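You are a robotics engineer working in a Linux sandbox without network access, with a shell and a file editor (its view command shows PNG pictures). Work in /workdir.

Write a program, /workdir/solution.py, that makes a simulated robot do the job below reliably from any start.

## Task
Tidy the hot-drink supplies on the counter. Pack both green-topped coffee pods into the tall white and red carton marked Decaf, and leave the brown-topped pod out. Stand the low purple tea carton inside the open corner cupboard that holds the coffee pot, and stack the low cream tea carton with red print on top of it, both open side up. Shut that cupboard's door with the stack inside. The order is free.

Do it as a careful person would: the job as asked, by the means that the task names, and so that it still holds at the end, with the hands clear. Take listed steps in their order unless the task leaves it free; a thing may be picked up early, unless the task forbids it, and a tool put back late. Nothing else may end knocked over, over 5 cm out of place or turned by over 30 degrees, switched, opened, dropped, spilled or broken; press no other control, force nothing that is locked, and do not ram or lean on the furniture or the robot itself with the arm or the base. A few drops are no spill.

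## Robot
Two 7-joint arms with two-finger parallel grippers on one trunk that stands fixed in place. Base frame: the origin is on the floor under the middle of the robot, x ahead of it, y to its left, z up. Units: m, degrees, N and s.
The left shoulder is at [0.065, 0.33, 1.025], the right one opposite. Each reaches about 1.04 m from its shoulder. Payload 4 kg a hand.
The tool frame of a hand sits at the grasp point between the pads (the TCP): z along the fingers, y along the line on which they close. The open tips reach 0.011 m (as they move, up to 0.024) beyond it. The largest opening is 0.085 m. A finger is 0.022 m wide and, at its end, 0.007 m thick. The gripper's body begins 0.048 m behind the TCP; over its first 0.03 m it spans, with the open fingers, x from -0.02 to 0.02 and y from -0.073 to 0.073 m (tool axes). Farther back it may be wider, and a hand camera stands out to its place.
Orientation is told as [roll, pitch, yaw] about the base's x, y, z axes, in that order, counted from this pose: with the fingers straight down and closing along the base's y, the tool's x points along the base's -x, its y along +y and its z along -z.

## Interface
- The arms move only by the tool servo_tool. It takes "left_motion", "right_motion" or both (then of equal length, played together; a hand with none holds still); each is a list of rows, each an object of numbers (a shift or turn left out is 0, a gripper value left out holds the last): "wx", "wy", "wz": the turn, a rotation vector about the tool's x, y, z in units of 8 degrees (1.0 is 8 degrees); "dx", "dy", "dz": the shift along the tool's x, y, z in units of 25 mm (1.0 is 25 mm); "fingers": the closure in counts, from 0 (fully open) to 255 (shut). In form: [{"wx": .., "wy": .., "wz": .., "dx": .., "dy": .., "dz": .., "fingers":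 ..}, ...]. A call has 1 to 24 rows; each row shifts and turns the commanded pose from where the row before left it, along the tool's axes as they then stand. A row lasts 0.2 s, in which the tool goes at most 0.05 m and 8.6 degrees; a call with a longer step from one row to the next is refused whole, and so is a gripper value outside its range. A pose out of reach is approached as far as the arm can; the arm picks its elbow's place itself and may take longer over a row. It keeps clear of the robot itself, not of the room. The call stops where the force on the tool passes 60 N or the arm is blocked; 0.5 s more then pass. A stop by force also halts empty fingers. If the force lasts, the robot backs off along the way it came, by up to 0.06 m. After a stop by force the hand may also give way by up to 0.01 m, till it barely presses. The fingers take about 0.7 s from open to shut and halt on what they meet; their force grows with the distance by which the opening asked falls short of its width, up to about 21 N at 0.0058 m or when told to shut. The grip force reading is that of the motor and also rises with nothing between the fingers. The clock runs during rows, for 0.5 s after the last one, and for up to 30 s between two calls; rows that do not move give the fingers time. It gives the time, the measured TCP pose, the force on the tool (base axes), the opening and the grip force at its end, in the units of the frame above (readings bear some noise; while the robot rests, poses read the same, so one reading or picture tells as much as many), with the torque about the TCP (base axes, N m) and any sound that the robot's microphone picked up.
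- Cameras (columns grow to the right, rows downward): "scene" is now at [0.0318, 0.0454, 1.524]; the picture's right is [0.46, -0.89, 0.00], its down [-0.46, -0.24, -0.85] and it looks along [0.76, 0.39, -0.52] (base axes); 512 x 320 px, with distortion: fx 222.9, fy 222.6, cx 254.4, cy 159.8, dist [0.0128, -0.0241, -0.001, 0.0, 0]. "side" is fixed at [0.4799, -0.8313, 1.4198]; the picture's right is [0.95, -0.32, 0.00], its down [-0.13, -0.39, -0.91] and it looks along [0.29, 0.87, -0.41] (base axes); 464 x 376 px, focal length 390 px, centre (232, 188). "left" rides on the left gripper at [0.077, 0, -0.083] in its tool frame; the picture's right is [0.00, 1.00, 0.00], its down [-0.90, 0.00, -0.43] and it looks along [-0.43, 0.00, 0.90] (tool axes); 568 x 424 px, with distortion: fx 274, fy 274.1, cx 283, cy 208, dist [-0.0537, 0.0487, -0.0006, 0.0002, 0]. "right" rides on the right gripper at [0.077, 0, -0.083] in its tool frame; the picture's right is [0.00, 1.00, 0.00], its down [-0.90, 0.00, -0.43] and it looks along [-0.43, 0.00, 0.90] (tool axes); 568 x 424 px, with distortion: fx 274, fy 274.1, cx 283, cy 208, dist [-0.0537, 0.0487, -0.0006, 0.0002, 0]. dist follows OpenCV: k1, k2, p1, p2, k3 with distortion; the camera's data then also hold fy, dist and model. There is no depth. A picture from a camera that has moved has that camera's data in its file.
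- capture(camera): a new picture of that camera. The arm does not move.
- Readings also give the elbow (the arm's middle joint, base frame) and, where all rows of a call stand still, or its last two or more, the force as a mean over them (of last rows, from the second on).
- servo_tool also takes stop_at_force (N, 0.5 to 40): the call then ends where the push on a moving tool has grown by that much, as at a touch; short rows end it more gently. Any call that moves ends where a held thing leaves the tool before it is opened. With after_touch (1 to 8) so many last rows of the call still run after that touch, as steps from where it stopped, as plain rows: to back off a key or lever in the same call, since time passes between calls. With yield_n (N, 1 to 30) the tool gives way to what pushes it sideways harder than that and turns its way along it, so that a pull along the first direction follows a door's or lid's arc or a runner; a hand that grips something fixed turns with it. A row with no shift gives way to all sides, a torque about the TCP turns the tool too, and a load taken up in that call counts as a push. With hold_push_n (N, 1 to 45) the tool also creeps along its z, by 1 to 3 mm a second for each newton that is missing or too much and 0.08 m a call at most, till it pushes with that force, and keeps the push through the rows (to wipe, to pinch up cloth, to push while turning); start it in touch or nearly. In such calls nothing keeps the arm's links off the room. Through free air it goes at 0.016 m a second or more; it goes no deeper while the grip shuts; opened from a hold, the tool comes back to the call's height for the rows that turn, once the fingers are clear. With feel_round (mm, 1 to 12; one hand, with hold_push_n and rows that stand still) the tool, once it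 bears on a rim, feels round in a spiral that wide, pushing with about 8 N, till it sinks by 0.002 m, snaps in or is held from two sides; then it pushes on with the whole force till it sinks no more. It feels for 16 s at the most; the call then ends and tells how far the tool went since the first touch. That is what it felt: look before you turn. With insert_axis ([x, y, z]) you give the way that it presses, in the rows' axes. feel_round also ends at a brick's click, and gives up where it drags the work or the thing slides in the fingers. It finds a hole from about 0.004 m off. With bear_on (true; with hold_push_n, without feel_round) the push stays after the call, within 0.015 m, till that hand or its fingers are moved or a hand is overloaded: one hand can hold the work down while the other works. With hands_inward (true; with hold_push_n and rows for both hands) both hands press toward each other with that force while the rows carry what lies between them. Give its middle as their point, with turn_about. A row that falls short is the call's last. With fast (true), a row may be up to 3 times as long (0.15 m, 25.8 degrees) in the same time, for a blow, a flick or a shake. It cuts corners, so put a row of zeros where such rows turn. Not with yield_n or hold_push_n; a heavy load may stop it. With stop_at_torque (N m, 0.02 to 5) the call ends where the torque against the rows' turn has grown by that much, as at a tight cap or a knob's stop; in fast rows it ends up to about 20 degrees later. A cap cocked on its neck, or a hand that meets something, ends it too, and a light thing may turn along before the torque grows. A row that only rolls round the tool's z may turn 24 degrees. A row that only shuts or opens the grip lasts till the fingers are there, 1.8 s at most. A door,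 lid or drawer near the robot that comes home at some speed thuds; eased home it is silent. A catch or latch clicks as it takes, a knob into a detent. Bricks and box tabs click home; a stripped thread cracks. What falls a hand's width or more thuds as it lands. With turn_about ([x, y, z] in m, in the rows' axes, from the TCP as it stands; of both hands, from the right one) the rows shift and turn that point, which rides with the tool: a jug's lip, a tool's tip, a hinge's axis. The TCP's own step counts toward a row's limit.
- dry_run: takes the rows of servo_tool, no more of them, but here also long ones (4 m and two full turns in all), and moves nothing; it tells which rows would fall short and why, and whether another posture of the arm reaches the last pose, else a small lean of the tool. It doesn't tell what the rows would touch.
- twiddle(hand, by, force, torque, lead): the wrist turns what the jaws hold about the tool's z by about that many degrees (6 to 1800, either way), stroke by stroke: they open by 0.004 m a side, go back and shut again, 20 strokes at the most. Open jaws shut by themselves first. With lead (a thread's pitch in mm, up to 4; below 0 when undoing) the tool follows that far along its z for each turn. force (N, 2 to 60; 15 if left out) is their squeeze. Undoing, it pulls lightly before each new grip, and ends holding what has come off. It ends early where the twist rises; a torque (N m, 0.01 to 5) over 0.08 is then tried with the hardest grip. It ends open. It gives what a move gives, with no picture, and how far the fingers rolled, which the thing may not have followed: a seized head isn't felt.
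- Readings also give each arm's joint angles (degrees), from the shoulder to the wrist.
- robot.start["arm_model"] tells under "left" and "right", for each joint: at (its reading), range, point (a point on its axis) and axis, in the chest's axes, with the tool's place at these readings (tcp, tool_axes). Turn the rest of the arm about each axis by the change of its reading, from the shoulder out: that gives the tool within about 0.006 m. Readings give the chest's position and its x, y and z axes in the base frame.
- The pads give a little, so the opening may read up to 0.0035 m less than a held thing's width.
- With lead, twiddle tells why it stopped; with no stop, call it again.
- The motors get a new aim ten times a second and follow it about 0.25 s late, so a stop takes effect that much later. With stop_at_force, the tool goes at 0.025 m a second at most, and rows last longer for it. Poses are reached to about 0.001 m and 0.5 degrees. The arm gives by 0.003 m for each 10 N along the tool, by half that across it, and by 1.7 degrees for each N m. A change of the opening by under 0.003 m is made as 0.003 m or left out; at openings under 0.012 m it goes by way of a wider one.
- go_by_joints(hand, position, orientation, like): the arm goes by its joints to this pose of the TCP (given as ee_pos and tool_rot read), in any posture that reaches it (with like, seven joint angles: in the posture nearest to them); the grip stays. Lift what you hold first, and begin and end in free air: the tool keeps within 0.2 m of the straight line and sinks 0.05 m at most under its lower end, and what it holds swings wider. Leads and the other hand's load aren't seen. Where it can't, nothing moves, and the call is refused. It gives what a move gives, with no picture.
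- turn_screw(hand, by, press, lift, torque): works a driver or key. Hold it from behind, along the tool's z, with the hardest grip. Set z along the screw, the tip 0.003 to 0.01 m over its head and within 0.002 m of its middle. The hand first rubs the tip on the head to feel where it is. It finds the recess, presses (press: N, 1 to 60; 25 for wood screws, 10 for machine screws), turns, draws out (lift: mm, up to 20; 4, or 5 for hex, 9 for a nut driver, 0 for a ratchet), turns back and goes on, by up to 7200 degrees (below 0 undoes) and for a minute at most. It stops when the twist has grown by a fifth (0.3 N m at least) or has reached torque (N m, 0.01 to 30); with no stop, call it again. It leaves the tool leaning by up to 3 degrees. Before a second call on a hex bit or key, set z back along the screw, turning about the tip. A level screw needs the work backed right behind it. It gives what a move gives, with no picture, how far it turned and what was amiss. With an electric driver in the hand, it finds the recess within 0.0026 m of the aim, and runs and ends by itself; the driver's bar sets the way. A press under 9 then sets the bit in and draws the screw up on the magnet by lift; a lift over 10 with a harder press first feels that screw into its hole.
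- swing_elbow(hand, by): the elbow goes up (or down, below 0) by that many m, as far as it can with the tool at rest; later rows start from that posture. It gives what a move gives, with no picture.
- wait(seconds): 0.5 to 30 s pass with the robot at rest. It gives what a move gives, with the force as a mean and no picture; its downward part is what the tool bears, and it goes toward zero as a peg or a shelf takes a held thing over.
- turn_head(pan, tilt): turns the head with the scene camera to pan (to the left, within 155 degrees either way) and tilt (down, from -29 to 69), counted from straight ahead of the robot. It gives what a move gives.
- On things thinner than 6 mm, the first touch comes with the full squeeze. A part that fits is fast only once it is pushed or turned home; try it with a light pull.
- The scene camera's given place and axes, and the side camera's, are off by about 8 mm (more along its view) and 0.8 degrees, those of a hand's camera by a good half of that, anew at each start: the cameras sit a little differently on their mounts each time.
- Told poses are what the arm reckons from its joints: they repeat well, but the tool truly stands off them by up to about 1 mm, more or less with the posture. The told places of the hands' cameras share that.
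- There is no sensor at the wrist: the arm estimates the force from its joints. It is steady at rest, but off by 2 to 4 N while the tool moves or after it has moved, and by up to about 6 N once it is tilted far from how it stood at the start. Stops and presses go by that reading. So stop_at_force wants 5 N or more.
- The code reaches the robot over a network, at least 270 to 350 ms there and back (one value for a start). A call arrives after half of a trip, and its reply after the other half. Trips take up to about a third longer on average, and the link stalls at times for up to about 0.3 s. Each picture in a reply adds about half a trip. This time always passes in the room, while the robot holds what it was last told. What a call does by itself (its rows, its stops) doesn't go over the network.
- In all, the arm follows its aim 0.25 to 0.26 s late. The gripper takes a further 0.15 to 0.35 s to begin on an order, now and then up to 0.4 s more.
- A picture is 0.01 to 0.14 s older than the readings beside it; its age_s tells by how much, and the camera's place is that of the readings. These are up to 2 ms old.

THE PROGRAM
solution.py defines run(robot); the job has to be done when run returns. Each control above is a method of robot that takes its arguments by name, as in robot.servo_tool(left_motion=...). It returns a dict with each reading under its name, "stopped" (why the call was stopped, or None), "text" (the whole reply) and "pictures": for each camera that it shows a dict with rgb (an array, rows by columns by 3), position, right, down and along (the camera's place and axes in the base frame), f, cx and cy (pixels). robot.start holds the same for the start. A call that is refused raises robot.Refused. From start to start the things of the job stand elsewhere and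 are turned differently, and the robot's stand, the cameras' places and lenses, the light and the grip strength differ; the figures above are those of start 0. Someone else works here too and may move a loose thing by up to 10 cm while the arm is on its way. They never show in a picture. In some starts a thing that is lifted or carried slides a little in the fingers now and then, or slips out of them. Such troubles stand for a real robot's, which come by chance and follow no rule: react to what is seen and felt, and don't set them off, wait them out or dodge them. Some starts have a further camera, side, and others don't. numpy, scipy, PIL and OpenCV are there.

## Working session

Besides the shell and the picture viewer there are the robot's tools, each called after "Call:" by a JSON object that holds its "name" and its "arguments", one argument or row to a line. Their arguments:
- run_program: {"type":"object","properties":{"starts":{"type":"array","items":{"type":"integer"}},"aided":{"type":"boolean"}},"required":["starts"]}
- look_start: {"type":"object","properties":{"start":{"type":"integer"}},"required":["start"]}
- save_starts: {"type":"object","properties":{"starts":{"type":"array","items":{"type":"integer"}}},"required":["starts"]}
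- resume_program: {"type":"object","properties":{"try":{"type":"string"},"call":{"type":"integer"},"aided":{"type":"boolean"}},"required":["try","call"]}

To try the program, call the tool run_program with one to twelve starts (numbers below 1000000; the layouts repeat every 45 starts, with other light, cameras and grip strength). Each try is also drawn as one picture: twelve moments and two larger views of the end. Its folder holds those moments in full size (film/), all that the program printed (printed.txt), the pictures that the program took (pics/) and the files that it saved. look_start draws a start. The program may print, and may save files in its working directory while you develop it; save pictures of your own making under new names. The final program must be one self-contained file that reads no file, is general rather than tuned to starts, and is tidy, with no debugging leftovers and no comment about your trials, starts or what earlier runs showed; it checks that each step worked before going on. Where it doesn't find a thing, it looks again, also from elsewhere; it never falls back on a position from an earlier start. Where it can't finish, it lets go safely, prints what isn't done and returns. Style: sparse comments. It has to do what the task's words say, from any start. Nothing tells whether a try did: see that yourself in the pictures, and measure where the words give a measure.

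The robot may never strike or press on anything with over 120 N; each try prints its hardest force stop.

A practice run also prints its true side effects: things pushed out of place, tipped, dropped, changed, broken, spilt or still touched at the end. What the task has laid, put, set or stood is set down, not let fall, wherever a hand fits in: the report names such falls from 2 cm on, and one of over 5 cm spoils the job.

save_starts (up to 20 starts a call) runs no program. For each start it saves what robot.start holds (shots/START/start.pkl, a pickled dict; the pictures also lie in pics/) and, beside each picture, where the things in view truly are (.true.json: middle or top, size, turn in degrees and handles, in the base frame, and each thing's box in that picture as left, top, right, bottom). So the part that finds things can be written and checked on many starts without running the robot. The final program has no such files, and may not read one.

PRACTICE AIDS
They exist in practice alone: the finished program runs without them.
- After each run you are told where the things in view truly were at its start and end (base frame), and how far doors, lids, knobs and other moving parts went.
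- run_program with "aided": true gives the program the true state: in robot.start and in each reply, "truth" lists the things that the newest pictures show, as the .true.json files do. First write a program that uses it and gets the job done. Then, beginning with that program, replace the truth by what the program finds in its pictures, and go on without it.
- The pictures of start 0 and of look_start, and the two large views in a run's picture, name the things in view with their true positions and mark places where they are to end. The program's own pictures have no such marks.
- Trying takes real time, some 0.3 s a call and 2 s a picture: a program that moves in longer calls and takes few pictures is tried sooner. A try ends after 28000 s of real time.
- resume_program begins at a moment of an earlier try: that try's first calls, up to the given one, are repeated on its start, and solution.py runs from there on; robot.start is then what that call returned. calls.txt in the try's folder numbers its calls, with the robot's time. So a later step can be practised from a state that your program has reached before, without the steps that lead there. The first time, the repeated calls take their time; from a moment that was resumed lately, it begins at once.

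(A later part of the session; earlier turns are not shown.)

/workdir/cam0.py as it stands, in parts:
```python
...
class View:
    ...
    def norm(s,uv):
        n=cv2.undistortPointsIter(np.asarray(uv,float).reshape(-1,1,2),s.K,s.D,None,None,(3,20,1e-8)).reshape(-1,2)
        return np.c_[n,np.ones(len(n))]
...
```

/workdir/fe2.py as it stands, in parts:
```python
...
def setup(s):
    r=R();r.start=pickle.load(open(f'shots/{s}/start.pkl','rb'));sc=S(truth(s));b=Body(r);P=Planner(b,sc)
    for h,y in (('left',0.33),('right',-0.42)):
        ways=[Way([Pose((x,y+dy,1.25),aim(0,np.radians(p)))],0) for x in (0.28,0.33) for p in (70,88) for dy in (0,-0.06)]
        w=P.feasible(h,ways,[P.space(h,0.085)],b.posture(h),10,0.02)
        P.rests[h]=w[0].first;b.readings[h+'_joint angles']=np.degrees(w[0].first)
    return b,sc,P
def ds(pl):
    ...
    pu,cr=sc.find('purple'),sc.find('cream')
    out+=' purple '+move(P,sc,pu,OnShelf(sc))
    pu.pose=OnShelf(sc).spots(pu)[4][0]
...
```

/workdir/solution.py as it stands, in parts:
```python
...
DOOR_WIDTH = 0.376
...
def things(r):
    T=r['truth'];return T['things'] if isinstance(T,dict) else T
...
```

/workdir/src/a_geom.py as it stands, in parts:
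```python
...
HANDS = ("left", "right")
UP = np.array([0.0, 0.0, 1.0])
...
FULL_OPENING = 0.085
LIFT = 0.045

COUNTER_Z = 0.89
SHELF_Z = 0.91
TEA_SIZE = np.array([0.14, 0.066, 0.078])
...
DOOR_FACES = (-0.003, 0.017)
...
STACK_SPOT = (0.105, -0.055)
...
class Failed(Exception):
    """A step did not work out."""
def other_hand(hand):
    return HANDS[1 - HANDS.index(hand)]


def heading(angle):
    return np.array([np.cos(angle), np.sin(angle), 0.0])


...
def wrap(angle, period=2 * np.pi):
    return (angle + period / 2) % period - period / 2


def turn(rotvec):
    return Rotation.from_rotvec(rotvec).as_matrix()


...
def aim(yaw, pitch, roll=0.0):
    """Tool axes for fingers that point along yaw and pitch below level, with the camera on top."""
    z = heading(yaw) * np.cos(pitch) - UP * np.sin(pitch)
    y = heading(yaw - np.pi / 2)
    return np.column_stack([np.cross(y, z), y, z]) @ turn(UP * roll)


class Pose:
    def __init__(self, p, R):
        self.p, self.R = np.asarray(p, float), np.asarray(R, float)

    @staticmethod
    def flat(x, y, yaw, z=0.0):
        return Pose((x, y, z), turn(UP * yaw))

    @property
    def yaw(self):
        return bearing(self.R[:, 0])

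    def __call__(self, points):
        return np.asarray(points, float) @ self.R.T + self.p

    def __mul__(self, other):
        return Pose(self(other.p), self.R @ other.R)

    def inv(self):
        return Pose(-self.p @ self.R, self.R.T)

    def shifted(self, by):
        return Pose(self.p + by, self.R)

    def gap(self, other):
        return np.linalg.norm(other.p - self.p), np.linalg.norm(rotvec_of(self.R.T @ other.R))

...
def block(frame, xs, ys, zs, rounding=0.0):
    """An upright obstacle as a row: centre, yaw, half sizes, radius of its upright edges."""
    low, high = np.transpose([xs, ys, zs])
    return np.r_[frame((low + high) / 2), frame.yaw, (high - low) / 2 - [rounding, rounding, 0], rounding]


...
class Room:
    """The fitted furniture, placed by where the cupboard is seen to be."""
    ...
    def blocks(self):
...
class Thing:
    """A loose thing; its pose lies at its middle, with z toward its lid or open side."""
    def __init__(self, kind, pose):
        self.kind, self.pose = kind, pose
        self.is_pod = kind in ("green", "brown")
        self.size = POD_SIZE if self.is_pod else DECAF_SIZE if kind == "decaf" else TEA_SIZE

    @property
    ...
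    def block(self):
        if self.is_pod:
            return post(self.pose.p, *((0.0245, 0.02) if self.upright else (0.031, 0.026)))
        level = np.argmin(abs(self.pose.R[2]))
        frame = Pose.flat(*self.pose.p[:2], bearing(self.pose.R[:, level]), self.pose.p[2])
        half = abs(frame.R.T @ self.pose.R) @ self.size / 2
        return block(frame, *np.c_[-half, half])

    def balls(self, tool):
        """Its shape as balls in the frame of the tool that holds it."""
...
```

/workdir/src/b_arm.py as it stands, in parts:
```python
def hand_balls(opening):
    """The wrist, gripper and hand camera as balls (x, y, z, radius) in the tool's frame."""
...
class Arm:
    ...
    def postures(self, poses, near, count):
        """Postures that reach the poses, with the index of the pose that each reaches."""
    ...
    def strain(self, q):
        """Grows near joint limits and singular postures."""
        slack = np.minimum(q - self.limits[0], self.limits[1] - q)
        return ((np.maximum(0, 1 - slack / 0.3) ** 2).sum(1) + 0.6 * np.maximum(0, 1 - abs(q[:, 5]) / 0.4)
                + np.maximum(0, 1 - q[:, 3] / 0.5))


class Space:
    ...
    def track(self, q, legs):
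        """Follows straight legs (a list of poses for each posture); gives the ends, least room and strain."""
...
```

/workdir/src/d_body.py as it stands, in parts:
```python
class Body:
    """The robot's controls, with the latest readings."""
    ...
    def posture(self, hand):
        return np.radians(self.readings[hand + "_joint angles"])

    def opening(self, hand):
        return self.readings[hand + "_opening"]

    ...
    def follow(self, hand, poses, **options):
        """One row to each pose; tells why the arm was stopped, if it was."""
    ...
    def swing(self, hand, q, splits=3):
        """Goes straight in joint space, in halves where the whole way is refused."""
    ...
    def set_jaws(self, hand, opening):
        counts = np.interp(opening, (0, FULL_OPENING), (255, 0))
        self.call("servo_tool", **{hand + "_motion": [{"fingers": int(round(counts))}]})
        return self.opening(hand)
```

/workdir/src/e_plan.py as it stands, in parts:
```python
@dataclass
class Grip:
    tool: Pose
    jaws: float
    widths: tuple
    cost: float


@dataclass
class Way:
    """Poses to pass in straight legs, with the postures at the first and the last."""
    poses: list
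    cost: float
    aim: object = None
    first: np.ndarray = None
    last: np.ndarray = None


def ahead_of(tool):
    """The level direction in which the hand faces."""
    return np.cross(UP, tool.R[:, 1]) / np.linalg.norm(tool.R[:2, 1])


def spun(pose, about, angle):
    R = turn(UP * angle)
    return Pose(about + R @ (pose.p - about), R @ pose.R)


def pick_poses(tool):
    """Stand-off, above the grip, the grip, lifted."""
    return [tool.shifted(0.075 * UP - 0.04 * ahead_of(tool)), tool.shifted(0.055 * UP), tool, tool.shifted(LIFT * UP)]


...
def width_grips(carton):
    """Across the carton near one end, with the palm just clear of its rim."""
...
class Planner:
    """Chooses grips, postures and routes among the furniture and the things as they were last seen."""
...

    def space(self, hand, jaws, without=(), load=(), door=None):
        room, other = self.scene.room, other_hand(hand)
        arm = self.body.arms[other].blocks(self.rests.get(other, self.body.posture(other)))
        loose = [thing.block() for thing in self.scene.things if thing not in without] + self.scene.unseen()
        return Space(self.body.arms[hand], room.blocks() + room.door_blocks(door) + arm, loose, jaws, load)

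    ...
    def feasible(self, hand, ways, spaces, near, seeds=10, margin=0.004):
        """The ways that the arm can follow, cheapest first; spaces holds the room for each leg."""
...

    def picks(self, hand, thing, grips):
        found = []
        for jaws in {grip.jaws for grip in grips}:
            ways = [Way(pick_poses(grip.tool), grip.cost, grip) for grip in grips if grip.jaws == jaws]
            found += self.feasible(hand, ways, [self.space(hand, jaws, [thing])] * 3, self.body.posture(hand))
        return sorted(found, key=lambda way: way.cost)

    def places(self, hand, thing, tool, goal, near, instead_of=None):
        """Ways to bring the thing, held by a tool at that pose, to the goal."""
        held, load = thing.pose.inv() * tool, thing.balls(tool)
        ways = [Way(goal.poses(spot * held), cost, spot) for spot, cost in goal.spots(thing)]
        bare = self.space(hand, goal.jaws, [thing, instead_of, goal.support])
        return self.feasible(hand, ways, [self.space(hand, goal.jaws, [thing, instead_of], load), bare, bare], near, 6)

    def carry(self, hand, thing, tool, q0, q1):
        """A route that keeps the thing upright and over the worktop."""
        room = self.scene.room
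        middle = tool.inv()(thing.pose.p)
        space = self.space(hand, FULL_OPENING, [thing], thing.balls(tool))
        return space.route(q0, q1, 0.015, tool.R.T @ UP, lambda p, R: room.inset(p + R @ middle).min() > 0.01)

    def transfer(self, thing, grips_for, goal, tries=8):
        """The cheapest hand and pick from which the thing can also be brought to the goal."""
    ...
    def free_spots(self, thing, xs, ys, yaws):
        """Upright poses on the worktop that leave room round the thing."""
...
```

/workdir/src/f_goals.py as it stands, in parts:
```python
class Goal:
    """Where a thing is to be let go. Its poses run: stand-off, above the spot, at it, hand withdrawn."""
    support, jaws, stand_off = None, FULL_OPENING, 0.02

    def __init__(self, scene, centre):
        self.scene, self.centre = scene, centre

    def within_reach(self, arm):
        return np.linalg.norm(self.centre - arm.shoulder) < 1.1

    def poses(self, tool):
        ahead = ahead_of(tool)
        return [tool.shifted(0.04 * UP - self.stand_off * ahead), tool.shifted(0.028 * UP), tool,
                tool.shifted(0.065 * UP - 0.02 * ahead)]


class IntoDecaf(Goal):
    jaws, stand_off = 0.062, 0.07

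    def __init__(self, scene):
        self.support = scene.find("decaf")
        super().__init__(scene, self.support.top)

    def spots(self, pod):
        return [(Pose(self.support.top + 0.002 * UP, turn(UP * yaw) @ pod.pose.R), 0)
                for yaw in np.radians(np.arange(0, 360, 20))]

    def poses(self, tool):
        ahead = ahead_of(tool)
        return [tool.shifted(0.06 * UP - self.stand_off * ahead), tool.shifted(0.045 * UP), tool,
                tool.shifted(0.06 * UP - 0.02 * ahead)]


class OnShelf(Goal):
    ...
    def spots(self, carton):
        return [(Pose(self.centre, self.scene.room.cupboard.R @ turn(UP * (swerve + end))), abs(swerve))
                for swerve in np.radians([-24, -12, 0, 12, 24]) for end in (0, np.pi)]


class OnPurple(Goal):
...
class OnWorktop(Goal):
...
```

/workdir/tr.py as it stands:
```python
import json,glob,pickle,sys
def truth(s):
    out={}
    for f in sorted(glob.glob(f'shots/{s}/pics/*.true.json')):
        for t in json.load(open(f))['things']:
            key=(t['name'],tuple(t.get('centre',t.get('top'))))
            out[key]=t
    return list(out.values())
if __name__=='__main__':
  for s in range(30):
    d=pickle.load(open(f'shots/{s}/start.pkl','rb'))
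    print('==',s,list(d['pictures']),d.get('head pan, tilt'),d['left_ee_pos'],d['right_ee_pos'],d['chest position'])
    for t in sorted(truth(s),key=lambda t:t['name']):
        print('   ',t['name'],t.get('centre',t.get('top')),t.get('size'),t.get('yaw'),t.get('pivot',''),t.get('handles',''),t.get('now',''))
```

```bash
cd /workdir; cat > src/g_job.py <<'E'
class Job:
    def __init__(self, robot):
        self.body = Body(robot)
        self.scene = Scene(self.body)
        self.planner = Planner(self.body, self.scene)
        self.held = None
        self.packed = 0

    # Moving and looking

    def travel(self, hand, route):
        for q in route:
            stopped = self.body.swing(hand, q)
            if stopped:
                raise Failed(f"the {hand} arm was stopped: {stopped}")

    def glide(self, hand, goal, step=0.015):
        stopped = self.body.glide(hand, goal, step)
        if stopped:
            raise Failed(f"the {hand} hand was stopped: {stopped}")

    def reach(self, hand, ways, jaws=FULL_OPENING):
        """Takes the empty hand to the start of the first way that it can get to."""
        space = self.planner.space(hand, jaws, actual=True)
        for margin, way in itertools.product((0.03, 0.012), ways[:4]):
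            route = space.route(self.body.posture(hand), way.first, margin)
            if route is not None:
                self.travel(hand, route)
                return way
        raise Failed(f"no free way for the {hand} arm")

    def park(self, hand):
        if abs(self.body.posture(hand) - self.planner.rests[hand]).max() > 0.05:
            self.reach(hand, [Way([], 0, first=self.planner.rests[hand])])

    def use(self, hand):
        self.park(other_hand(hand))

    def view(self, target, facing, hands=HANDS, distance=0.4, pitch=35):
        """A picture of the target, taken as nearly from the given direction as an arm can."""
        options = [(ways[0].cost, hand, ways) for hand in hands
                   for ways in [self.planner.viewpoints(hand, target, facing, distance, np.radians(pitch))] if ways]
        for _, hand, ways in sorted(options, key=lambda option: option[0]):
            try:
                self.use(hand)
                self.reach(hand, ways)
            except Failed as failure:
                print(failure)
                continue
            return [self.scene.look(hand)]
        return []

    def survey(self, wide=False):
        worktop = self.scene.room.worktop
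        stations = [(0.25, -0.1, -30), (0.25, -0.3, -45), (0.25, -0.52, -30), (0.25, -0.12, 40), (0.25, -0.35, 25), (0.25, -0.55, 10)]
        if wide:
            stations += [(0.35, -0.45, 0), (0.1, -0.3, 0), (0.3, 0.05, 10), (0.0, 0.3, 45)]
        return [view for x, y, swerve in stations
                for view in self.view(worktop((x, y, COUNTER_Z)), worktop.yaw + np.radians(swerve))]

    def view_cupboard(self):
        cupboard = self.scene.room.cupboard
        return [view for swerve, x in ((25, 0.03), (-5, 0.0))
                for view in self.view(cupboard((x, -0.04, 0.99)), cupboard.yaw + np.radians(swerve), pitch=15)]

    # Handling

    def pick(self, hand, thing, way):
        """Takes hold of the thing and lifts it; gives up without a touch if it is no longer where it was."""
        body, scene, grip = self.body, self.scene, way.aim
        planned, hold = thing.pose, thing.pose.inv() * grip.tool
        self.use(hand)
        body.set_jaws(hand, grip.jaws)
        self.reach(hand, [way], grip.jaws)
        scene.follow_up([scene.look(hand)], thing)
        shift, twist = planned.gap(thing.pose)
        if shift > 0.015 or twist > 0.15:
            return False
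        _, above, tool, lifted = pick_poses(thing.pose * hold)
        self.glide(hand, above)
        if not self.touch(hand, tool, 10) is None:
            self.glide(hand, above)
            raise Failed(f"the fingers met something on their way to the {thing.name}")
        scene.follow_up([scene.look(hand)], thing)
        if (thing.pose * hold).gap(tool)[0] > 0.008:
            self.glide(hand, above)
            return False
        width = body.set_jaws(hand, 0)
        if not grip.widths[0] < width < grip.widths[1]:
            body.set_jaws(hand, grip.jaws)
            self.glide(hand, above)
            raise Failed(f"the jaws did not close properly on the {thing.name}")
        self.held = Hold(hand, thing, hold.inv(), grip)
        self.glide(hand, lifted, 0.01)
        return True

    def touch(self, hand, goal, force, step=0.005):
        """Goes toward the goal until something is in the way; tells how far short of it that was."""
        if self.body.glide(hand, goal, step, stop_at_force=force) is None:
            return None
        return self.body.pose(hand).gap(goal)[0]

    def check_hold(self, views=None):
        """Updates where the held thing sits between the fingers."""
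        hand, thing, grip = self.held.hand, self.held.thing, self.held.grip
        views = views or [self.scene.look(hand)]
        tool = self.body.pose(hand)
        thing.pose = tool * self.held.seat
        if self.body.opening(hand) < grip.widths[0] or not self.scene.confirm_held(thing, views, tool):
            raise Failed(f"the {thing.name} is not in the hand")
        self.held.seat = tool.inv() * thing.pose
        return views

    def bring(self, goal):
        """Carries the held thing to the goal's stand-off."""
        hand, thing = self.held.hand, self.held.thing
        tool, q = self.body.pose(hand), self.body.posture(hand)
        for way in self.planner.places(hand, thing, tool, goal, q)[:5]:
            route = self.planner.carry(hand, thing, tool, q, way.first)
            if route is not None:
                self.travel(hand, route)
                return way
        raise Failed(f"no way to carry the {thing.name}")

    def place(self, goal):
        hand, thing, body = self.held.hand, self.held.thing, self.body
        self.check_hold()
        for _ in range(4):
            way = self.bring(goal)
            before = goal.frame
            views = self.check_hold()
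            if goal.support:
                self.scene.follow_up(views + self.glance(goal, way), goal.support)
            spot = goal.frame * before.inv() * way.aim
            shift, twist = way.poses[2].gap(spot * self.held.seat.inv())
            if shift < 0.015 and twist < 0.15:
                break
        else:
            raise Failed(f"the {thing.name} could not be lined up")
        self.glide(hand, goal.poses(spot * self.held.seat.inv())[1], 0.012)
        self.check_hold()
        stand_off, above, tool, clear = goal.poses(spot * self.held.seat.inv())
        self.glide(hand, above)
        self.lower(goal, tool)
        thing.pose = body.pose(hand) * self.held.seat
        body.set_jaws(hand, min(FULL_OPENING, max(self.held.grip.jaws, body.opening(hand) + 0.01) if goal.rests else goal.jaws))
        self.held = None
        self.glide(hand, clear)
        if goal.stand_off > 0.1:
            self.glide(hand, Pose(np.r_[stand_off.p[:2], clear.p[2]], clear.R))

    def glance(self, goal, way):
        """Turns the hand aside for a picture past the carton that it holds."""
        if not isinstance(goal, OnPurple):
            return []
        hand, thing = self.held.hand, self.held.thing
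        tool = self.body.pose(hand)
        space = self.planner.space(hand, FULL_OPENING, [thing], thing.balls(tool))
        for angle in np.radians((-28, 28)):
            aside = spun(tool, tool.p, angle)
            if space.track(self.body.posture(hand)[None], [[aside]])[1][0] > 0.01:
                self.glide(hand, aside)
                views = [self.scene.look(hand)]
                self.glide(hand, tool)
                return views
        return []

    def lower(self, goal, tool):
        hand, name = self.held.hand, self.held.thing.name
        beyond = 0.008 if goal.rests else 0
        for force in (5, 8):
            short = self.touch(hand, tool.shifted(-beyond * UP), force, 0.004)
            print("   lower", force, short)
            if short is None or short < beyond + 0.005:
                return
        self.glide(hand, tool.shifted(0.04 * UP))
        raise Failed(f"the {name} met something before it was down")

    def let_go(self):
        """Sets down whatever is still held, on the nearest free piece of worktop."""
        if self.held is None:
            return
        hand, thing, grip = self.held.hand, self.held.thing, self.held.grip
        if self.body.opening(hand) >= grip.widths[0]:
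            thing.pose = self.body.pose(hand) * self.held.seat
            spots = self.planner.free_spots(thing, (0.1, 0.17, 0.24), np.arange(-0.56, 0.1, 0.08), np.radians(np.arange(0, 180, 30)))
            spots = sorted(((spot, cost + np.linalg.norm(spot.p - thing.pose.p)) for spot, cost in spots), key=lambda s: s[1])
            try:
                return self.place(OnWorktop(self.scene, spots[:60]))
            except Failed as failure:
                print(failure)
            tool = self.body.pose(hand)
            if self.held and self.body.opening(hand) >= grip.widths[0]:
                self.touch(hand, Pose(np.r_[tool.p[:2], COUNTER_Z + 0.025], tool.R), 6)
        self.held = None
        self.body.set_jaws(hand, FULL_OPENING)

    # The job

    def left_to_do(self):
        """The things that are not yet where they belong, each with its goal if that is ready."""
        scene = self.scene
        todo = [(pod, IntoDecaf(scene)) for pod in scene.things if pod.kind == "green"]
        purple, cream = scene.find("purple"), scene.find("cream")
        if not scene.on_shelf(purple):
            return todo + [(purple, OnShelf(scene, self.planner.stack_headings())), (cream, None)]
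        return todo if scene.stacked(cream, purple) else todo + [(cream, OnPurple(scene))]

    def next_move(self, todo):
        planner = self.planner
        for thing, goal in todo:
            plan = goal and planner.transfer(thing, planner.firm_grips, goal)
            if plan:
                return thing, goal, plan
        for thing, goal in todo:
            stations = planner.stations(thing, goal or OnShelf(self.scene, [0]))
            plan = stations and planner.transfer(thing, planner.any_grips, OnWorktop(self.scene, stations))
            if plan:
                return thing, OnWorktop(self.scene, stations), plan
        raise Failed("nothing that is left can be gripped")

    def move(self, thing, goal, plan):
        hand, way = plan
        print("move", thing.name, type(goal).__name__, hand, round(np.degrees(np.arcsin(-way.aim.tool.R[2, 2]))), way.aim.jaws)
        if not self.pick(hand, thing, way):
            return
        self.place(goal)
        if goal.rests:
            self.scene.follow_up([self.scene.look(hand)], thing)
        else:
            self.scene.things.remove(thing)
            self.packed += 1

    def tidy(self):
        self.scene.locate_room()
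        self.planner.choose_rests()
        views = self.view_cupboard()
        self.scene.take_stock(views + self.survey())
        for _ in range(16):
            todo = self.left_to_do()
            if not todo:
                break
            try:
                self.move(*self.next_move(todo))
            except Failed as failure:
                print(failure)
                self.let_go()
                self.scene.take_stock(self.survey() + self.view_cupboard())
        self.shut_door()
        for hand in HANDS:
            self.park(hand)

    def shut_door(self):
        body, room = self.body, self.scene.room
        for _ in range(4):
            plan = self.planner.door_stroke()
            if plan is None:
                raise Failed("no way to push the door")
            hand, ways = plan
            self.use(hand)
            body.set_jaws(hand, 0)
            way = self.reach(hand, ways, 0)
            stroke = way.aim
            print("door", hand, stroke.__dict__)
            self.glide(hand, stroke.pose(room, stroke.start, 0.012), 0.008)
            ease = np.radians(7)
            angles = np.arange(stroke.start, max(stroke.end, ease), -np.radians(1.5))
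            stopped = body.follow(hand, [stroke.pose(room, angle) for angle in angles])
            print("   ", stopped, body.force(hand), body.readings["text"][-300:])
            if stroke.end > 0:
                room.door_angle = stroke.end
                self.glide(hand, stroke.pose(room, stroke.end, 0.05))
                continue
            short = self.touch(hand, stroke.pose(room, 0, -0.02), 12, 0.003)
            print("   ", short, body.force(hand), body.readings["text"][-300:])
            room.door_angle = 0
            self.glide(hand, stroke.pose(room, 0, 0.06))
            return


def run(robot):
    Job(robot).tidy()
E
python - <<'E'
s=open('/workdir/src/e_plan.py').read()
s=s.replace('''def ahead_of(''','''@dataclass
class Hold:
    hand: str
    thing: Thing
    seat: Pose
    grip: Grip


@dataclass
class Stroke:
    """A push with shut fingers on the door's outer face; slants are the fingers' angles to its normal."""
    start: float
    end: float
    radius: float
    height: float
    pitch: float
    roll: float
    slants: tuple

    def pose(self, room, angle, gap=0.0):
        door = room.door(angle)
        slant = np.interp(angle, (self.end, self.start), self.slants[::-1])
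        R = aim(door.yaw + np.pi / 2 + slant, self.pitch, self.roll)
        tips = hand_balls(0)[-16:]
        reach = (tips[:, :3] @ R.T @ door.R[:, 1] + tips[:, 3]).max()
        return Pose(door((self.radius, DOOR_FACES[0] - reach - gap, self.height)), R)


def ahead_of(''')
s=s.replace('''load=(), door=None):
        room, other = self.scene.room, other_hand(hand)
        arm = self.body.arms[other].blocks(self.rests.get(other, self.body.posture(other)))
''','''load=(), door=None, actual=False):
        """Unless actual, the other arm is taken to have gone to its rest."""
        room, other = self.scene.room, other_hand(hand)
        arm = self.body.arms[other].blocks(self.body.posture(other) if actual else self.rests[other])
''')
s=s.replace('''    def picks(self''','''    def choose_rests(self):
        for hand, side in zip(HANDS, (0.33, -0.42)):
            ways = [Way([Pose((x, side + y, z), aim(0, np.radians(pitch)))], abs(x - 0.31) + abs(y))
                    for x in (0.26, 0.31, 0.36) for y in (-0.06, 0, 0.06) for z in (1.25, 1.3) for pitch in (65, 85)]
            space = self.space(hand, FULL_OPENING, actual=True)
            found = self.feasible(hand, ways, [space], self.body.posture(hand), 6, 0.05)
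            self.rests[hand] = found[0].first if found else self.body.posture(hand)

    def viewpoints(self, hand, target, facing, distance, pitch):
        ways = []
        for swerve, dip, back in itertools.product((-0.6, -0.3, 0, 0.3, 0.6), (-0.25, 0, 0.25, 0.5), (0, 0.07, 0.14)):
            R = aim(facing + swerve, pitch + dip)
            ways.append(Way([Pose(target - R @ ((distance + back) * SIGHT + CAMERA_AT), R)], 1.5 * abs(swerve) + abs(dip) + 2 * back))
        return self.feasible(hand, ways, [self.space(hand, FULL_OPENING)], self.body.posture(hand), 6, 0.04)

    def picks(self''')
s=s.rstrip()+'''

    def stack_headings(self):
        """Headings for the lower carton that leave a hand room to set the upper one on it."""
        cupboard, headings = self.scene.room.cupboard, []
        for swerve in np.radians([-24, -12, 0, 12, 24]):
            upper = Thing("cream", cupboard * Pose.flat(*STACK_SPOT, swerve, SHELF_Z + 1.5 * TEA_SIZE[2]))
            ways = [Way(OnShelf(self.scene, []).poses(grip.tool), 0) for grip in width_grips(upper)[:2]]
            if any(self.feasible(hand, ways, [self.space(hand, FULL_OPENING, self.scene.things)] * 3, self.rests[hand], 10, 0.012)
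                   for hand in HANDS):
                headings.append(swerve)
        return headings or [0]

    def door_stroke(self):
        """The hand and ways that push the door as far as one stroke can."""
        room, random = self.scene.room, np.random.default_rng(0)
        start = room.door_angle
        for end in (0, 0.4 * start, 0.7 * start):
            angles = np.linspace(start, end, 2 + int((start - end) / 0.15))
            ways = []
            for _ in range(300):
                stroke = Stroke(start, end, *random.uniform((0.26, 1.07, 0), (0.335, 1.24, 0.9)),
                                random.choice((0, 0, -0.8, 0.8, -1.57, 1.57)), tuple(random.uniform(-1.0, 1.0, 2)))
                poses = [stroke.pose(room, start, 0.05), *(stroke.pose(room, angle) for angle in angles), stroke.pose(room, end, 0.06)]
                ways.append(Way(poses, 0.4 * np.abs(stroke.slants).sum() + 0.4 * stroke.pitch + 4 * (0.335 - stroke.radius), stroke))
            for hand in HANDS:
                spaces = [self.space(hand, 0, door=angle) for angle in (start - 0.06, *(angles[1:] - 0.06), end - 0.06)]
                found = self.feasible(hand, ways, [spaces[0], *spaces], self.body.posture(hand), 5, 0.008)
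                if found:
                    return hand, found
        return None


'''
open('/workdir/src/e_plan.py','w').write(s)
s=open('/workdir/src/f_goals.py').read()
s=s.replace('''    support, jaws, stand_off = None, FULL_OPENING, 0.02
''','''    support, rests, jaws, stand_off = None, True, FULL_OPENING, 0.02
''')
s=s.replace('''    def within_reach(self, arm):
        return np.linalg.norm''','''    @property
    def frame(self):
        return self.support.pose if self.support else self.scene.room.cupboard

    def within_reach(self, arm):
        return np.linalg.norm''')
s=s.replace("    jaws, stand_off = 0.062, 0.07","    rests, jaws, stand_off = False, 0.062, 0.07")
s=s.replace('''    def __init__(self, scene):
        super().__init__(scene, scene.room.cupboard((*STACK_SPOT, SHELF_Z + TEA_SIZE[2] / 2)))
''','''    def __init__(self, scene, headings):
        super().__init__(scene, scene.room.cupboard((*STACK_SPOT, SHELF_Z + TEA_SIZE[2] / 2)))
        self.headings = headings
''').replace("for swerve in np.radians([-24, -12, 0, 12, 24]) for end","for swerve in self.headings for end")
open('/workdir/src/f_goals.py','w').write(s)
s=open('/workdir/src/a_geom.py').read()
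s=s.replace("LIFT = 0.045\n","LIFT = 0.045\nCAMERA_AT = np.array([0.077, 0.0, -0.083])\nSIGHT = np.array([-0.28, 0.0, 0.96])\n")
s=s.replace("        self.is_pod = kind in (\"green\", \"brown\")\n","        self.is_pod = kind in (\"green\", \"brown\")\n        self.name = kind + (\" pod\" if self.is_pod else \" carton\")\n")
open('/workdir/src/a_geom.py','w').write(s)
E
cat > dev_truth.py <<'E'
import pickle
np.set_printoptions(precision=4,suppress=True,linewidth=200)
LOG=[];TR={}
_call=Body.call
def tlist(r):
    T=r.get('truth') or []
    return T['things'] if isinstance(T,dict) else T
def call(self,control,**a):
    r=_call(self,control,**a);LOG.append((control,{k:v for k,v in r.items()}|{'args':a}));return r
Body.call=call
KIND={'decaf coffee pod':'green','dark roast coffee pod':'brown','coffee pod box':'decaf','tea box':'tea'}
class Scene:
    def __init__(s,body):
        s.body=body;s.things=[];s.known=False;s.T0=tlist(body.robot.start)
    def locate_room(s):
        g=[t for t in s.T0 if t['name']=='appliance garage'][0]
        yaw=np.radians(g['yaw']+90);c=np.array(g['top'])-0.19*heading(yaw)
        s.room=Room(Pose.flat(c[0],c[1],yaw))
    def unseen(s): return [] if s.known else [block(s.room.worktop,(0,0.6),(-0.73,0.1),(0.8,1.05))]
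    def find(s,k): return next((t for t in s.things if t.kind==k),None)
    def look(s,cam): return tlist(s.body.call('capture',camera=cam))
    def upd(s,th,t):
        yaw=th.pose.yaw if th.is_pod else th.pose.yaw+wrap(np.radians(t['yaw'])-th.pose.yaw,np.pi)
        new=Pose(t['centre'],turn(UP*yaw));g=th.pose.gap(new)
        if g[0]>0.003 or g[1]>0.03 or t['tilt']>2: print('   t=%.0f'%s.body.readings['t'],th.name,'off by',new.p-th.pose.p,'%.1f'%np.degrees(g[1]),'tilt',t['tilt'])
        th.pose=new
    def match(s,th,T):
        c=[t for t in T if KIND.get(t['name'])==('tea' if th.kind in('purple','cream') else th.kind)]
        c=[t for t in c if min((o for o in s.things if o.size is th.size and (o.kind==th.kind or not o.is_pod)),key=lambda o:np.linalg.norm(o.pose.p-t['centre'])) is th]
        return min(c,key=lambda t:np.linalg.norm(th.pose.p-t['centre']),default=None)
    def take_stock(s,views):
        if s.known: return s.follow_up(views,None)
        U={}
        for T in views:
            for t in T:
                if t['name'] in KIND: U[t['name'],tuple(np.round(t['centre'],2))]=t
        teas=sorted([t for t in U.values() if t['name']=='tea box'],key=lambda t:-s.room.worktop.inv()(t['centre'])[0])
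        for t in U.values():
            k=KIND[t['name']];k=k if k!='tea' else 'purple' if t is teas[0] else 'cream'
            s.things.append(Thing(k,Pose(t['centre'],turn(UP*np.radians(t['yaw'])))))
        print([(t.kind,t.pose.p) for t in s.things]);s.known=True
    def follow_up(s,views,thing):
        for T in views:
            for th in s.things:
                t=s.match(th,T)
                if t: s.upd(th,t)
                elif th is thing: print('   not in view',th.name)
    def confirm_held(s,th,views,tool):
        t=s.match(th,views[-1])
        if t is None: print('   held not in truth');return True
        s.upd(th,t);return np.linalg.norm(th.pose.p-tool.p)<0.1
    def on_shelf(s,t): return s.room.cupboard.inv()(t.pose.p)[0]>0.07 and abs(t.pose.p[2]-0.949)<0.01
    def stacked(s,a,b): return np.linalg.norm(a.pose.p-b.pose.p-0.078*UP)<0.02
E
cat > dev_run.py <<'E'
_run=run
def run(robot):
    try: _run(robot)
    finally: pickle.dump(LOG,open('log.pkl','wb'))
E
cat src/a_geom.py src/b_arm.py src/d_body.py dev_truth.py src/[e-g]*.py dev_run.py > solution.py
cat > fe3.py <<'E'
from fe2 import *
import fe2
for s in map(int,sys.argv[1:]):
    t0=time.time();b,sc,P=setup(s);sc.things=[]
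    r=P.door_stroke()
    if r:
        st=r[1][0].aim;print(s,r[0],len(r[1]),'%.2f'%r[1][0].cost,np.degrees([st.end,st.pitch,st.roll,*st.slants]).round(),'%.2f %.2f'%(st.radius,st.height),np.degrees(P.stack_headings()),'%.1fs'%(time.time()-t0))
    else: print(s,'NONE')
E
python - <<'E'
s=open('/workdir/fe2.py').read()
a=s.index("    for h,y in");b=s.index("    return b,sc,P")
s=s[:a]+"    P.choose_rests()\n    for h in HANDS: b.readings[h+'_joint angles']=np.degrees(P.rests[h])\n"+s[b:]
s=s.replace("OnShelf(sc)","OnShelf(sc,P.stack_headings())").replace("[4][0]","[0][0]")
open('/workdir/fe2.py','w').write(s)
E
export OMP_NUM_THREADS=1 OPENBLAS_NUM_THREADS=1; python fe3.py 0 1 2 3 4 5 6 7 24 27
```

```text
0 NONE
1 NONE
2 NONE
3 NONE
4 NONE
5 NONE
6 NONE
7 NONE
24 NONE
27 NONE
```

```bash
cd /workdir; python - <<'E'
s=open('/workdir/src/e_plan.py').read()
s=s.replace('''                spaces = [self.space(hand, 0, door=angle) for angle in (start - 0.06, *(angles[1:] - 0.06), end - 0.06)]
                found = self.feasible(hand, ways, [spaces[0], *spaces], self.body.posture(hand), 5, 0.008)
''','''                spaces = [self.space(hand, 0, door=angle - 0.07) for angle in (*angles, end)]
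                found = self.feasible(hand, ways, spaces, self.body.posture(hand), 5, 0.008)
''').replace("tips = hand_balls(0)[-16:]","tips = hand_balls(0)[-4:] * (1, 0, 1, 1) + (0, 0, 0, 0.002)")
open('/workdir/src/e_plan.py','w').write(s)
E
export OMP_NUM_THREADS=1 OPENBLAS_NUM_THREADS=1; python fe3.py 0 1 2 3 4 5 6 7 24 27
```

```text
0 left 3 2.52 [  0.   9.   0. -10. -29.] 0.27 1.09 [-12.   0.  12.] 0.9s
1 left 5 1.45 [ 38.  12.  46.   6. -50.] 0.28 1.14 [-12.   0.  12.] 1.3s
2 left 1 2.49 [  0.   9.   0. -10. -29.] 0.27 1.09 [-12.   0.  12.] 0.8s
3 left 5 1.45 [ 38.  12.  46.   6. -50.] 0.28 1.14 [-12.   0.  12.] 1.4s
4 left 1 2.57 [  0.   9.   0. -10. -29.] 0.27 1.09 [-12.   0.  12.] 0.8s
5 left 1 2.49 [  0.   9.   0. -10. -29.] 0.27 1.09 [-12.   0.  12.] 0.8s
6 left 7 1.26 [ 38.   8. -46.  47. -41.] 0.33 1.14 [-12.   0.  12.] 1.4s
7 left 5 1.51 [ 38.  12.  46.   6. -50.] 0.28 1.14 [-12.   0.  12.] 1.5s
24 left 2 2.30 [  0.   9.   0. -10. -29.] 0.27 1.09 [-12.   0.  12.] 1.1s
27 left 2 2.39 [  0.   9.   0. -10. -29.] 0.27 1.09 [-12.   0.  12.] 1.0s
```

```bash
cd /workdir; python - <<'E'
s=open('/workdir/src/e_plan.py').read()
s=s.replace("random.uniform((0.26, 1.07, 0), (0.335, 1.24, 0.9))","random.uniform((0.28, 1.06, 0), (0.345, 1.24, 0.9))").replace("tuple(random.uniform(-1.0, 1.0, 2))","tuple(random.uniform((-0.3, -0.9), (1.25, 0.3)))").replace("4 * (0.335 - stroke.radius)","4 * (0.345 - stroke.radius)").replace("for _ in range(300):\n                stroke","for _ in range(500):\n                stroke")
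open('/workdir/src/e_plan.py','w').write(s)
s=open('fe3.py').read()
s=s.replace("    else:","        for w in r[1][3:40:8]: st=w.aim;print('      %.2f'%w.cost,np.degrees([st.end,st.pitch,st.roll,*st.slants]).round(),'%.2f %.2f'%(st.radius,st.height),np.degrees(w.first).round(),np.degrees(w.last).round())\n    else:")
open('fe3.py','w').write(s)
E
export OMP_NUM_THREADS=1 OPENBLAS_NUM_THREADS=1; python fe3.py 0 1 2 3 6 7 24 27
```

```text
0 left 7 1.85 [  0.   3. -90.  -6. -42.] 0.32 1.08 [-12.   0.  12.] 1.7s
      2.19 [  0.   2.   0. -13. -31.] 0.33 1.14 [-114.   78.  -89.   63.  -12.  113.   86.] [-66.  73. -98. 119. -20. -68.  89.]
1 left 3 1.35 [ 38.   2. -46.  12. -49.] 0.30 1.11 [-12.   0.  12.] 2.4s
2 left 3 2.11 [  0.   3. -90.  -6. -42.] 0.32 1.08 [-12.   0.  12.] 1.3s
3 left 3 1.35 [ 38.   2. -46.  12. -49.] 0.30 1.11 [-12.   0.  12.] 2.6s
6 left 3 2.01 [  0.   3. -90.  -6. -42.] 0.32 1.08 [-12.   0.  12.] 1.5s
7 left 3 1.33 [ 38.   2. -46.  12. -49.] 0.30 1.11 [-12.   0.  12.] 2.3s
24 left 21 1.86 [  0.  11.  90.  41. -31.] 0.29 1.15 [-12.   0.  12.] 1.5s
      2.19 [  0.   1.  90.  61. -20.] 0.30 1.22 [ 45.  10.  83. 131.  71. -82.  42.] [ 70.  45.  53.  79. -17. -16.  71.]
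      2.46 [  0.   9.   0.  19. -35.] 0.29 1.08 [-67.  68. -79.  95. -19.  52.  98.] [ -3.  76. -87.  87. -24. -49.  95.]
      2.94 [  0.   0.  90.  57. -45.] 0.29 1.13 [  18.   32.   61.  136.   65. -107.   56.] [ 52.  50.  45.  88.  27. -55.  38.]
27 left 17 1.92 [  0.  11.  90.  41. -31.] 0.29 1.15 [-12.   0.  12.] 1.5s
      2.21 [  0.  22.   0.  56. -49.] 0.30 1.09 [ 33.  20.  72. 129. -97.  79. 131.] [  52.   50.   53.   75. -114.   47.   92.]
      2.60 [  0.  12.  90.  65. -33.] 0.33 1.15 [ -93.   41. -102.  136.   17.  -16.  116.] [ 17.  46. -40.  76. -43. -26. 155.]
```

```bash
cd /workdir; cat > fe4.py <<'E'
from fe2 import *
for s in (0,1,3,24):
    b,sc,P=setup(s);sc.things=[];room=sc.room;print(s,room.cupboard.p)
    for ang in (95,70,45,20,0):
        a=np.radians(ang);print(' ang',ang)
        for pitch in (0,20,40,60):
          row=''
          for roll in (0,-90,90):
            row+='  |'
            for sl in (-60,-40,-20,0,20,40,60,75):
                ways=[Way([Stroke(a+.01,a,0.34,z,np.radians(pitch),np.radians(roll),(np.radians(sl),)*2).pose(room,a)],0) for z in (1.0,1.07,1.14,1.21)]
                f=P.feasible('left',ways,[P.space('left',0,door=a-0.07)],P.rests['left'],20,0.008)
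                row+=str(len({id(w.poses) for w in f})).replace('0','.')
          print('   ',pitch,row)
E
export OMP_NUM_THREADS=1 OPENBLAS_NUM_THREADS=1; python fe4.py > v/a.txt; split -l 26 v/a.txt v/sp_; paste v/sp_aa v/sp_ab v/sp_ac v/sp_ad | column -t -s $'\t'
```

```text
bash: column: command not found
```

```bash
cd /workdir; paste v/sp_aa v/sp_ab v/sp_ac v/sp_ad | expand -t 44
```

```text
0 [0.673 0.69  0.   ]                       1 [0.623 0.59  0.   ]                       3 [0.623 0.59  0.   ]                       24 [ 0.857 -0.022  0.   ]
 ang 95                                      ang 95                                      ang 95                                      ang 95
    0   |..11223.  |..333331  |..332331         0   |.222221.  |.222331.  |.223131.         0   |.222221.  |.222331.  |.223131.         0   |..22221.  |..32331.  |..33331.
    20   |..111122  |..111122  |..1.1132        20   |.1111111  |.1.11112  |.11.1122        20   |.1111111  |.1.11112  |.11.1122        20   |..111122  |...11122  |..111132
    40   |......1.  |......12  |......13        40   |......1.  |......12  |......13        40   |......1.  |......12  |......13        40   |......1.  |......12  |......13
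    60   |........  |........  |........        60   |........  |........  |........        60   |........  |........  |........        60   |........  |........  |........
 ang 70                                      ang 70                                      ang 70                                      ang 70
    0   |.2131...  |.3331...  |12331...         0   |.221...1  |.222....  |2332...1         0   |.221...1  |.221....  |2332...1         0   |.2232133  |.3333133  |23333133
    20   |.1113112  |..113111  |1.113112        20   |.1112112  |...11112  |1.112112        20   |.1112112  |...11112  |1.111112        20   |.1113333  |.1113333  |1.113333
    40   |....333.  |....2333  |....3333        40   |....323.  |....2233  |....3233        40   |....323.  |....2233  |....3233        40   |....333.  |....2333  |....3333
    60   |........  |....123.  |....13..        60   |........  |....123.  |....13..        60   |........  |....123.  |....13..        60   |........  |....123.  |....13..
 ang 45                                      ang 45                                      ang 45                                      ang 45
    0   |.331.133  |.231.133  |2331.133         0   |.31..233  |.21..133  |131..133         0   |.31..233  |.21..133  |131..133         0   |.3333333  |.3333333  |33333333
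    20   |.1232333  |.1232333  |11232333        20   |.1112333  |.1112333  |11112333        20   |.1112333  |.1112333  |11112333        20   |.1233333  |.1233333  |11233333
    40   |..13333.  |..133333  |..133333        40   |..13333.  |..133333  |..133333        40   |..13333.  |..133333  |..133333        40   |..13333.  |..133333  |..133333
    60   |........  |..3.333.  |..3.33..        60   |........  |..3.333.  |..3.33..        60   |........  |..3.333.  |..3.33..        60   |........  |..3.333.  |..3.33..
 ang 20                                      ang 20                                      ang 20                                      ang 20
    0   |.3333333  |.3333333  |33333333         0   |.3233333  |.3133333  |33233333         0   |.3233333  |.3133333  |33233333         0   |.33333..  |.33333..  |333333..
    20   |.2333333  |.2333333  |12333333        20   |.2333333  |.2333333  |12333333        20   |.2333333  |.2333333  |12333333        20   |.23332..  |.23332..  |123332..
    40   |.333333.  |..333332  |.3333332        40   |.333333.  |..333332  |.3333332        40   |.333333.  |..333332  |.3333332        40   |.3333...  |..333...  |.3333...
    60   |........  |..3.332.  |.33.33..        60   |........  |..3.333.  |.33.33..        60   |........  |..3.333.  |.33.33..        60   |........  |..1.....  |.11.....
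 ang 0                                       ang 0                                       ang 0                                       ang 0
    0   |.33333..  |.33333..  |333333..         0   |.33333..  |.33333..  |333333..         0   |.33333..  |.33333..  |333333..         0   |.333....  |.333....  |3333....
    20   |.22322..  |.33333..  |233332..        20   |.22322..  |.33333..  |233332..        20   |.22322..  |.33333..  |233332..        20   |.222....  |.332....  |2332....
    40   |.1222...  |..222...  |22222...        40   |.1222...  |..222...  |22222...        40   |.1222...  |..222...  |22222...        40   |.11.....  |..1.....  |.11.....
    60   |........  |..2.1...  |.22.....        60   |........  |..2.2...  |.22.....        60   |........  |..2.2...  |.22.....        60   |........  |........  |........
```

```bash
cd /workdir; python - <<'E'
s=open('/workdir/src/e_plan.py').read()
a=s.index("    def door_stroke")
s=s[:a]+'''    def door_stroke(self):
        """The hand and ways that push the door shut, or else a good part of the way."""
        room = self.scene.room
        start, plans = room.door_angle, []
        for end in (0, 0.45 * start, 0.75 * start):
            angles = np.linspace(start, end, 2 + int((start - end) / 0.15))
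            ways = []
            for height, pitch, roll, *slants in itertools.product(
                    (1.06, 1.12), (0.15, 0.45, 0.65), (0, -0.8, 0.8, -1.57, 1.57), (-0.4, 0, 0.4, 0.8, 1.05, 1.2), (-0.6, -0.2, 0.3)):
                stroke = Stroke(start, end, height, pitch, roll, slants)
                poses = [stroke.pose(room, start, 0.05), *(stroke.pose(room, angle) for angle in angles), stroke.pose(room, end, 0.06)]
                ways.append(Way(poses, 0.3 * np.abs(slants).sum() + 0.3 * pitch + 0.8 * (end > 0), stroke))
            for hand in HANDS:
                spaces = [self.space(hand, 0, door=angle - 0.07) for angle in (*angles, end)]
                found = self.feasible(hand, ways, spaces, self.body.posture(hand), 6, 0.008)
                plans += [(found[0].cost, hand, found)] if found else []
            if plans and (end > 0 or start < 1.0):
                return min(plans, key=lambda plan: plan[0])[1:]
        raise Failed("there is no way to push the door")


'''
s=s.replace("    radius: float\n","").replace("door((self.radius, DOOR","door((DOOR_WIDTH - 0.036, DOOR")
open('/workdir/src/e_plan.py','w').write(s)
open('fe3.py','w').write('''from fe2 import *
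for s in map(int,sys.argv[1:]):
    t0=time.time();b,sc,P=setup(s);sc.things=[]
    while sc.room.door_angle>0:
        h,ws=P.door_stroke();w=ws[0];st=w.aim
        rt=P.space(h,0).route(b.posture(h),w.first,0.012)
        print(s,h,len(ws),'%.2f'%w.cost,np.degrees([st.end,st.pitch,st.roll,*st.slants]).round(),'%.2f'%st.height,np.degrees(w.first).round(),np.degrees(w.last).round(),rt and len(rt),'%.1fs'%(time.time()-t0))
        sc.room.door_angle=st.end;b.readings[h+'_joint angles']=np.degrees(w.last)
''')
s=open('/workdir/src/g_job.py').read()
s=s.replace('''            plan = self.planner.door_stroke()
            if plan is None:
                raise Failed("no way to push the door")
            hand, ways = plan
''','''            hand, ways = self.planner.door_stroke()
''')
open('/workdir/src/g_job.py','w').write(s)
E
export OMP_NUM_THREADS=1 OPENBLAS_NUM_THREADS=1; python fe3.py 0 1 2 4 6 7 24 27
```

```text
0 left 96 1.53 [ 43.   9. -46.   0. -34.] 1.12 [ 54. -87.  71.  79.   6.  99.  26.] [ 63. -75.  74. 126.   9.  24.  15.] None 3.0s
0 left 1211 0.85 [ 0. 37. 90. 23. 17.] 1.12 [ 38. -20.  34. 129.  66.  34.  17.] [26. 36. 40. 71. 27. 52. 19.] 2 5.9s
1 left 1 3.56 [ 43.   9. -90. -23. -34.] 1.12 [-119.   90. -114.   86.    3.  109.  -23.] [-119.   69. -111.  141.    6.    9.  -35.] None 2.7s
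1 left 964 0.97 [ 0.  9. 90. 60. 17.] 1.06 [ -94.  -42. -118.  128.   60.   55.  -51.] [-128.  -53. -125.   95.   60.   46.  -35.] None 6.0s
2 left 40 1.81 [ 43.  26.   0.   0. -34.] 1.06 [ 56. -94.  53.  93.  27. 100.  54.] [ 70. -71.  68. 130.  49.  30.  14.] None 2.4s
2 left 1185 0.78 [ 0. 37. 90. 23. 17.] 1.12 [ 61. -22.  38. 129.  72.  51.   3.] [35. 39. 50. 70. 20. 55. 21.] 4 5.1s
4 left 25 1.81 [ 43.   9. -90.   0. -34.] 1.12 [ 41. -77.  84.  89.  -5.  99.  -5.] [ 53. -67.  75. 136. -21.  22.  -3.] None 2.3s
4 left 1001 0.98 [ 0. 37. 46.  0. 17.] 1.12 [ 30. -34.  32. 133.  34.  25.  26.] [ 15.  27.   7.  81.  53.  64. -47.] 4 4.6s
6 left 112 1.51 [ 43.   9. -90.  23. -34.] 1.12 [ 31. -82.  77.  94.   1.  82. -14.] [ 53. -72.  75. 128.  -5.  29. -16.] 3 3.1s
6 left 991 0.86 [ 0. 37. 46.  0. 17.] 1.12 [ 45. -43.  43. 131.  50.  35.  19.] [ 35.  31.  50.  83.  27.  47. -26.] 4 5.8s
7 left 79 1.42 [ 71.   9. -90.   0. -34.] 1.12 [ 37. -78.  80. 100.  -5.  93.  -7.] [ 47. -75.  78. 116.  -9.  76.  -6.] None 3.6s
7 left 93 1.21 [  0.  37. -46.  23. -11.] 1.12 [ -0. -53.  33. 133.  -3.  49.  -9.] [-127.  -27. -110.   97.   -4.   24.  -74.] 2 6.1s
24 left 63 1.38 [  0.  26.  46.  23. -11.] 1.06 [ -61.   96. -130.  104.   58.   71.   69.] [ 22.  72. -85.  59. 133.  74. -30.] None 3.2s
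27 left 65 1.44 [  0.  26.  46.  23. -11.] 1.06 [ -61.   96. -130.  104.   58.   71.   69.] [ 22.  72. -85.  59. 133.  74. -30.] None 3.2s
```

```bash
cd /workdir; cat > fe4.py <<'E'
from fe2 import *
for s in (0,1):
  b,sc,P=setup(s);sc.things=[];room=sc.room;arm=b.arms['left'];print(np.degrees(arm.limits))
  for z,pitch,roll,sl in ((1.06,37,0,60),(1.06,37,90,65),(1.06,45,90,70),(1.12,30,90,65)):
    st=Stroke(np.radians(95),0,z,np.radians(pitch),np.radians(roll),np.radians((sl,-25)))
    A=np.radians(np.arange(95,-1,-9.5));poses=[st.pose(room,A[0],0.05)]+[st.pose(room,a) for a in A]
    q,_=arm.postures([poses[0]],P.rests['left'],60);out=[(len(q),)]
    l=P.space('left',0,door=A[0]-0.07).room(q);out.append((round(l.max(),3),int((l>0.008).sum()),round(arm.strain(q).min(),2)))
    for a,p in zip(A,poses[1:]):
        q=q[l>-0.02]
        if not len(q): break
        q,l,sn=P.space('left',0,door=a-0.07).track(q,[[p]]*len(q));out.append((round(float(l.max()),3),int((l>0.008).sum()),round(float(sn.min()),2)))
    print(s,z,pitch,roll,sl,' '.join('/'.join(map(str,o)) for o in out))
E
export OMP_NUM_THREADS=1 OPENBLAS_NUM_THREADS=1; python fe4.py
```

```text
[[-175. -126. -175.    2. -175. -117. -175.]
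 [ 175.  126.  175.  145.  175.  117.  175.]]
0 1.06 37 0 60 48 0.004/0/0.0 0.004/0/0.0 0.009/43/0.16 0.009/43/0.42 0.009/42/0.52 0.009/42/0.52 0.009/40/0.36 0.009/15/0.1 0.009/15/0.0 0.009/15/0.0 0.009/14/0.0 0.009/14/0.0
0 1.06 37 90 65 50 0.015/47/0.0 0.012/44/0.03 0.012/44/0.28 0.012/42/0.54 0.012/23/0.6 0.012/19/0.6 0.012/11/0.39 0.012/5/0.1 0.012/5/0.0 0.012/6/0.0 0.012/5/0.0 0.012/5/0.0
0 1.06 45 90 70 40 0.006/0/0.0 0.006/0/0.0 0.01/29/0.09 0.01/24/0.17 0.01/18/0.17 0.01/18/0.14 0.01/18/0.03 0.01/12/0.0 0.01/12/0.0 0.01/11/0.0 0.01/10/0.0 0.01/8/0.0
0 1.12 30 90 65 46 0.002/0/0.0 0.002/0/0.0 0.016/43/0.1 0.016/42/0.28 0.016/39/0.36 0.016/28/0.36 0.016/22/0.25 0.016/11/0.06 0.016/7/0.0 0.016/7/0.0 0.016/7/0.0 0.016/7/0.0
[[-175. -126. -175.    2. -175. -117. -175.]
 [ 175.  126.  175.  145.  175.  117.  175.]]
1 1.06 37 0 60 39 0.004/0/0.06 0.004/0/0.36 -1.0/0/0.75
1 1.06 37 90 65 41 0.015/39/0.13 0.012/33/0.48 -1.0/0/0.75
1 1.06 45 90 70 38 0.006/0/0.08 0.006/0/0.31 0.01/26/0.58 0.01/17/0.71 0.01/15/0.71 0.01/12/0.59 0.01/12/0.3 0.01/12/0.06 0.01/12/0.0 0.01/12/0.0 0.01/11/0.0 0.01/11/0.0
1 1.12 30 90 65 42 0.002/0/0.01 0.002/0/0.17 0.016/30/0.5 0.016/1/0.75 -1.0/0/1.46
```

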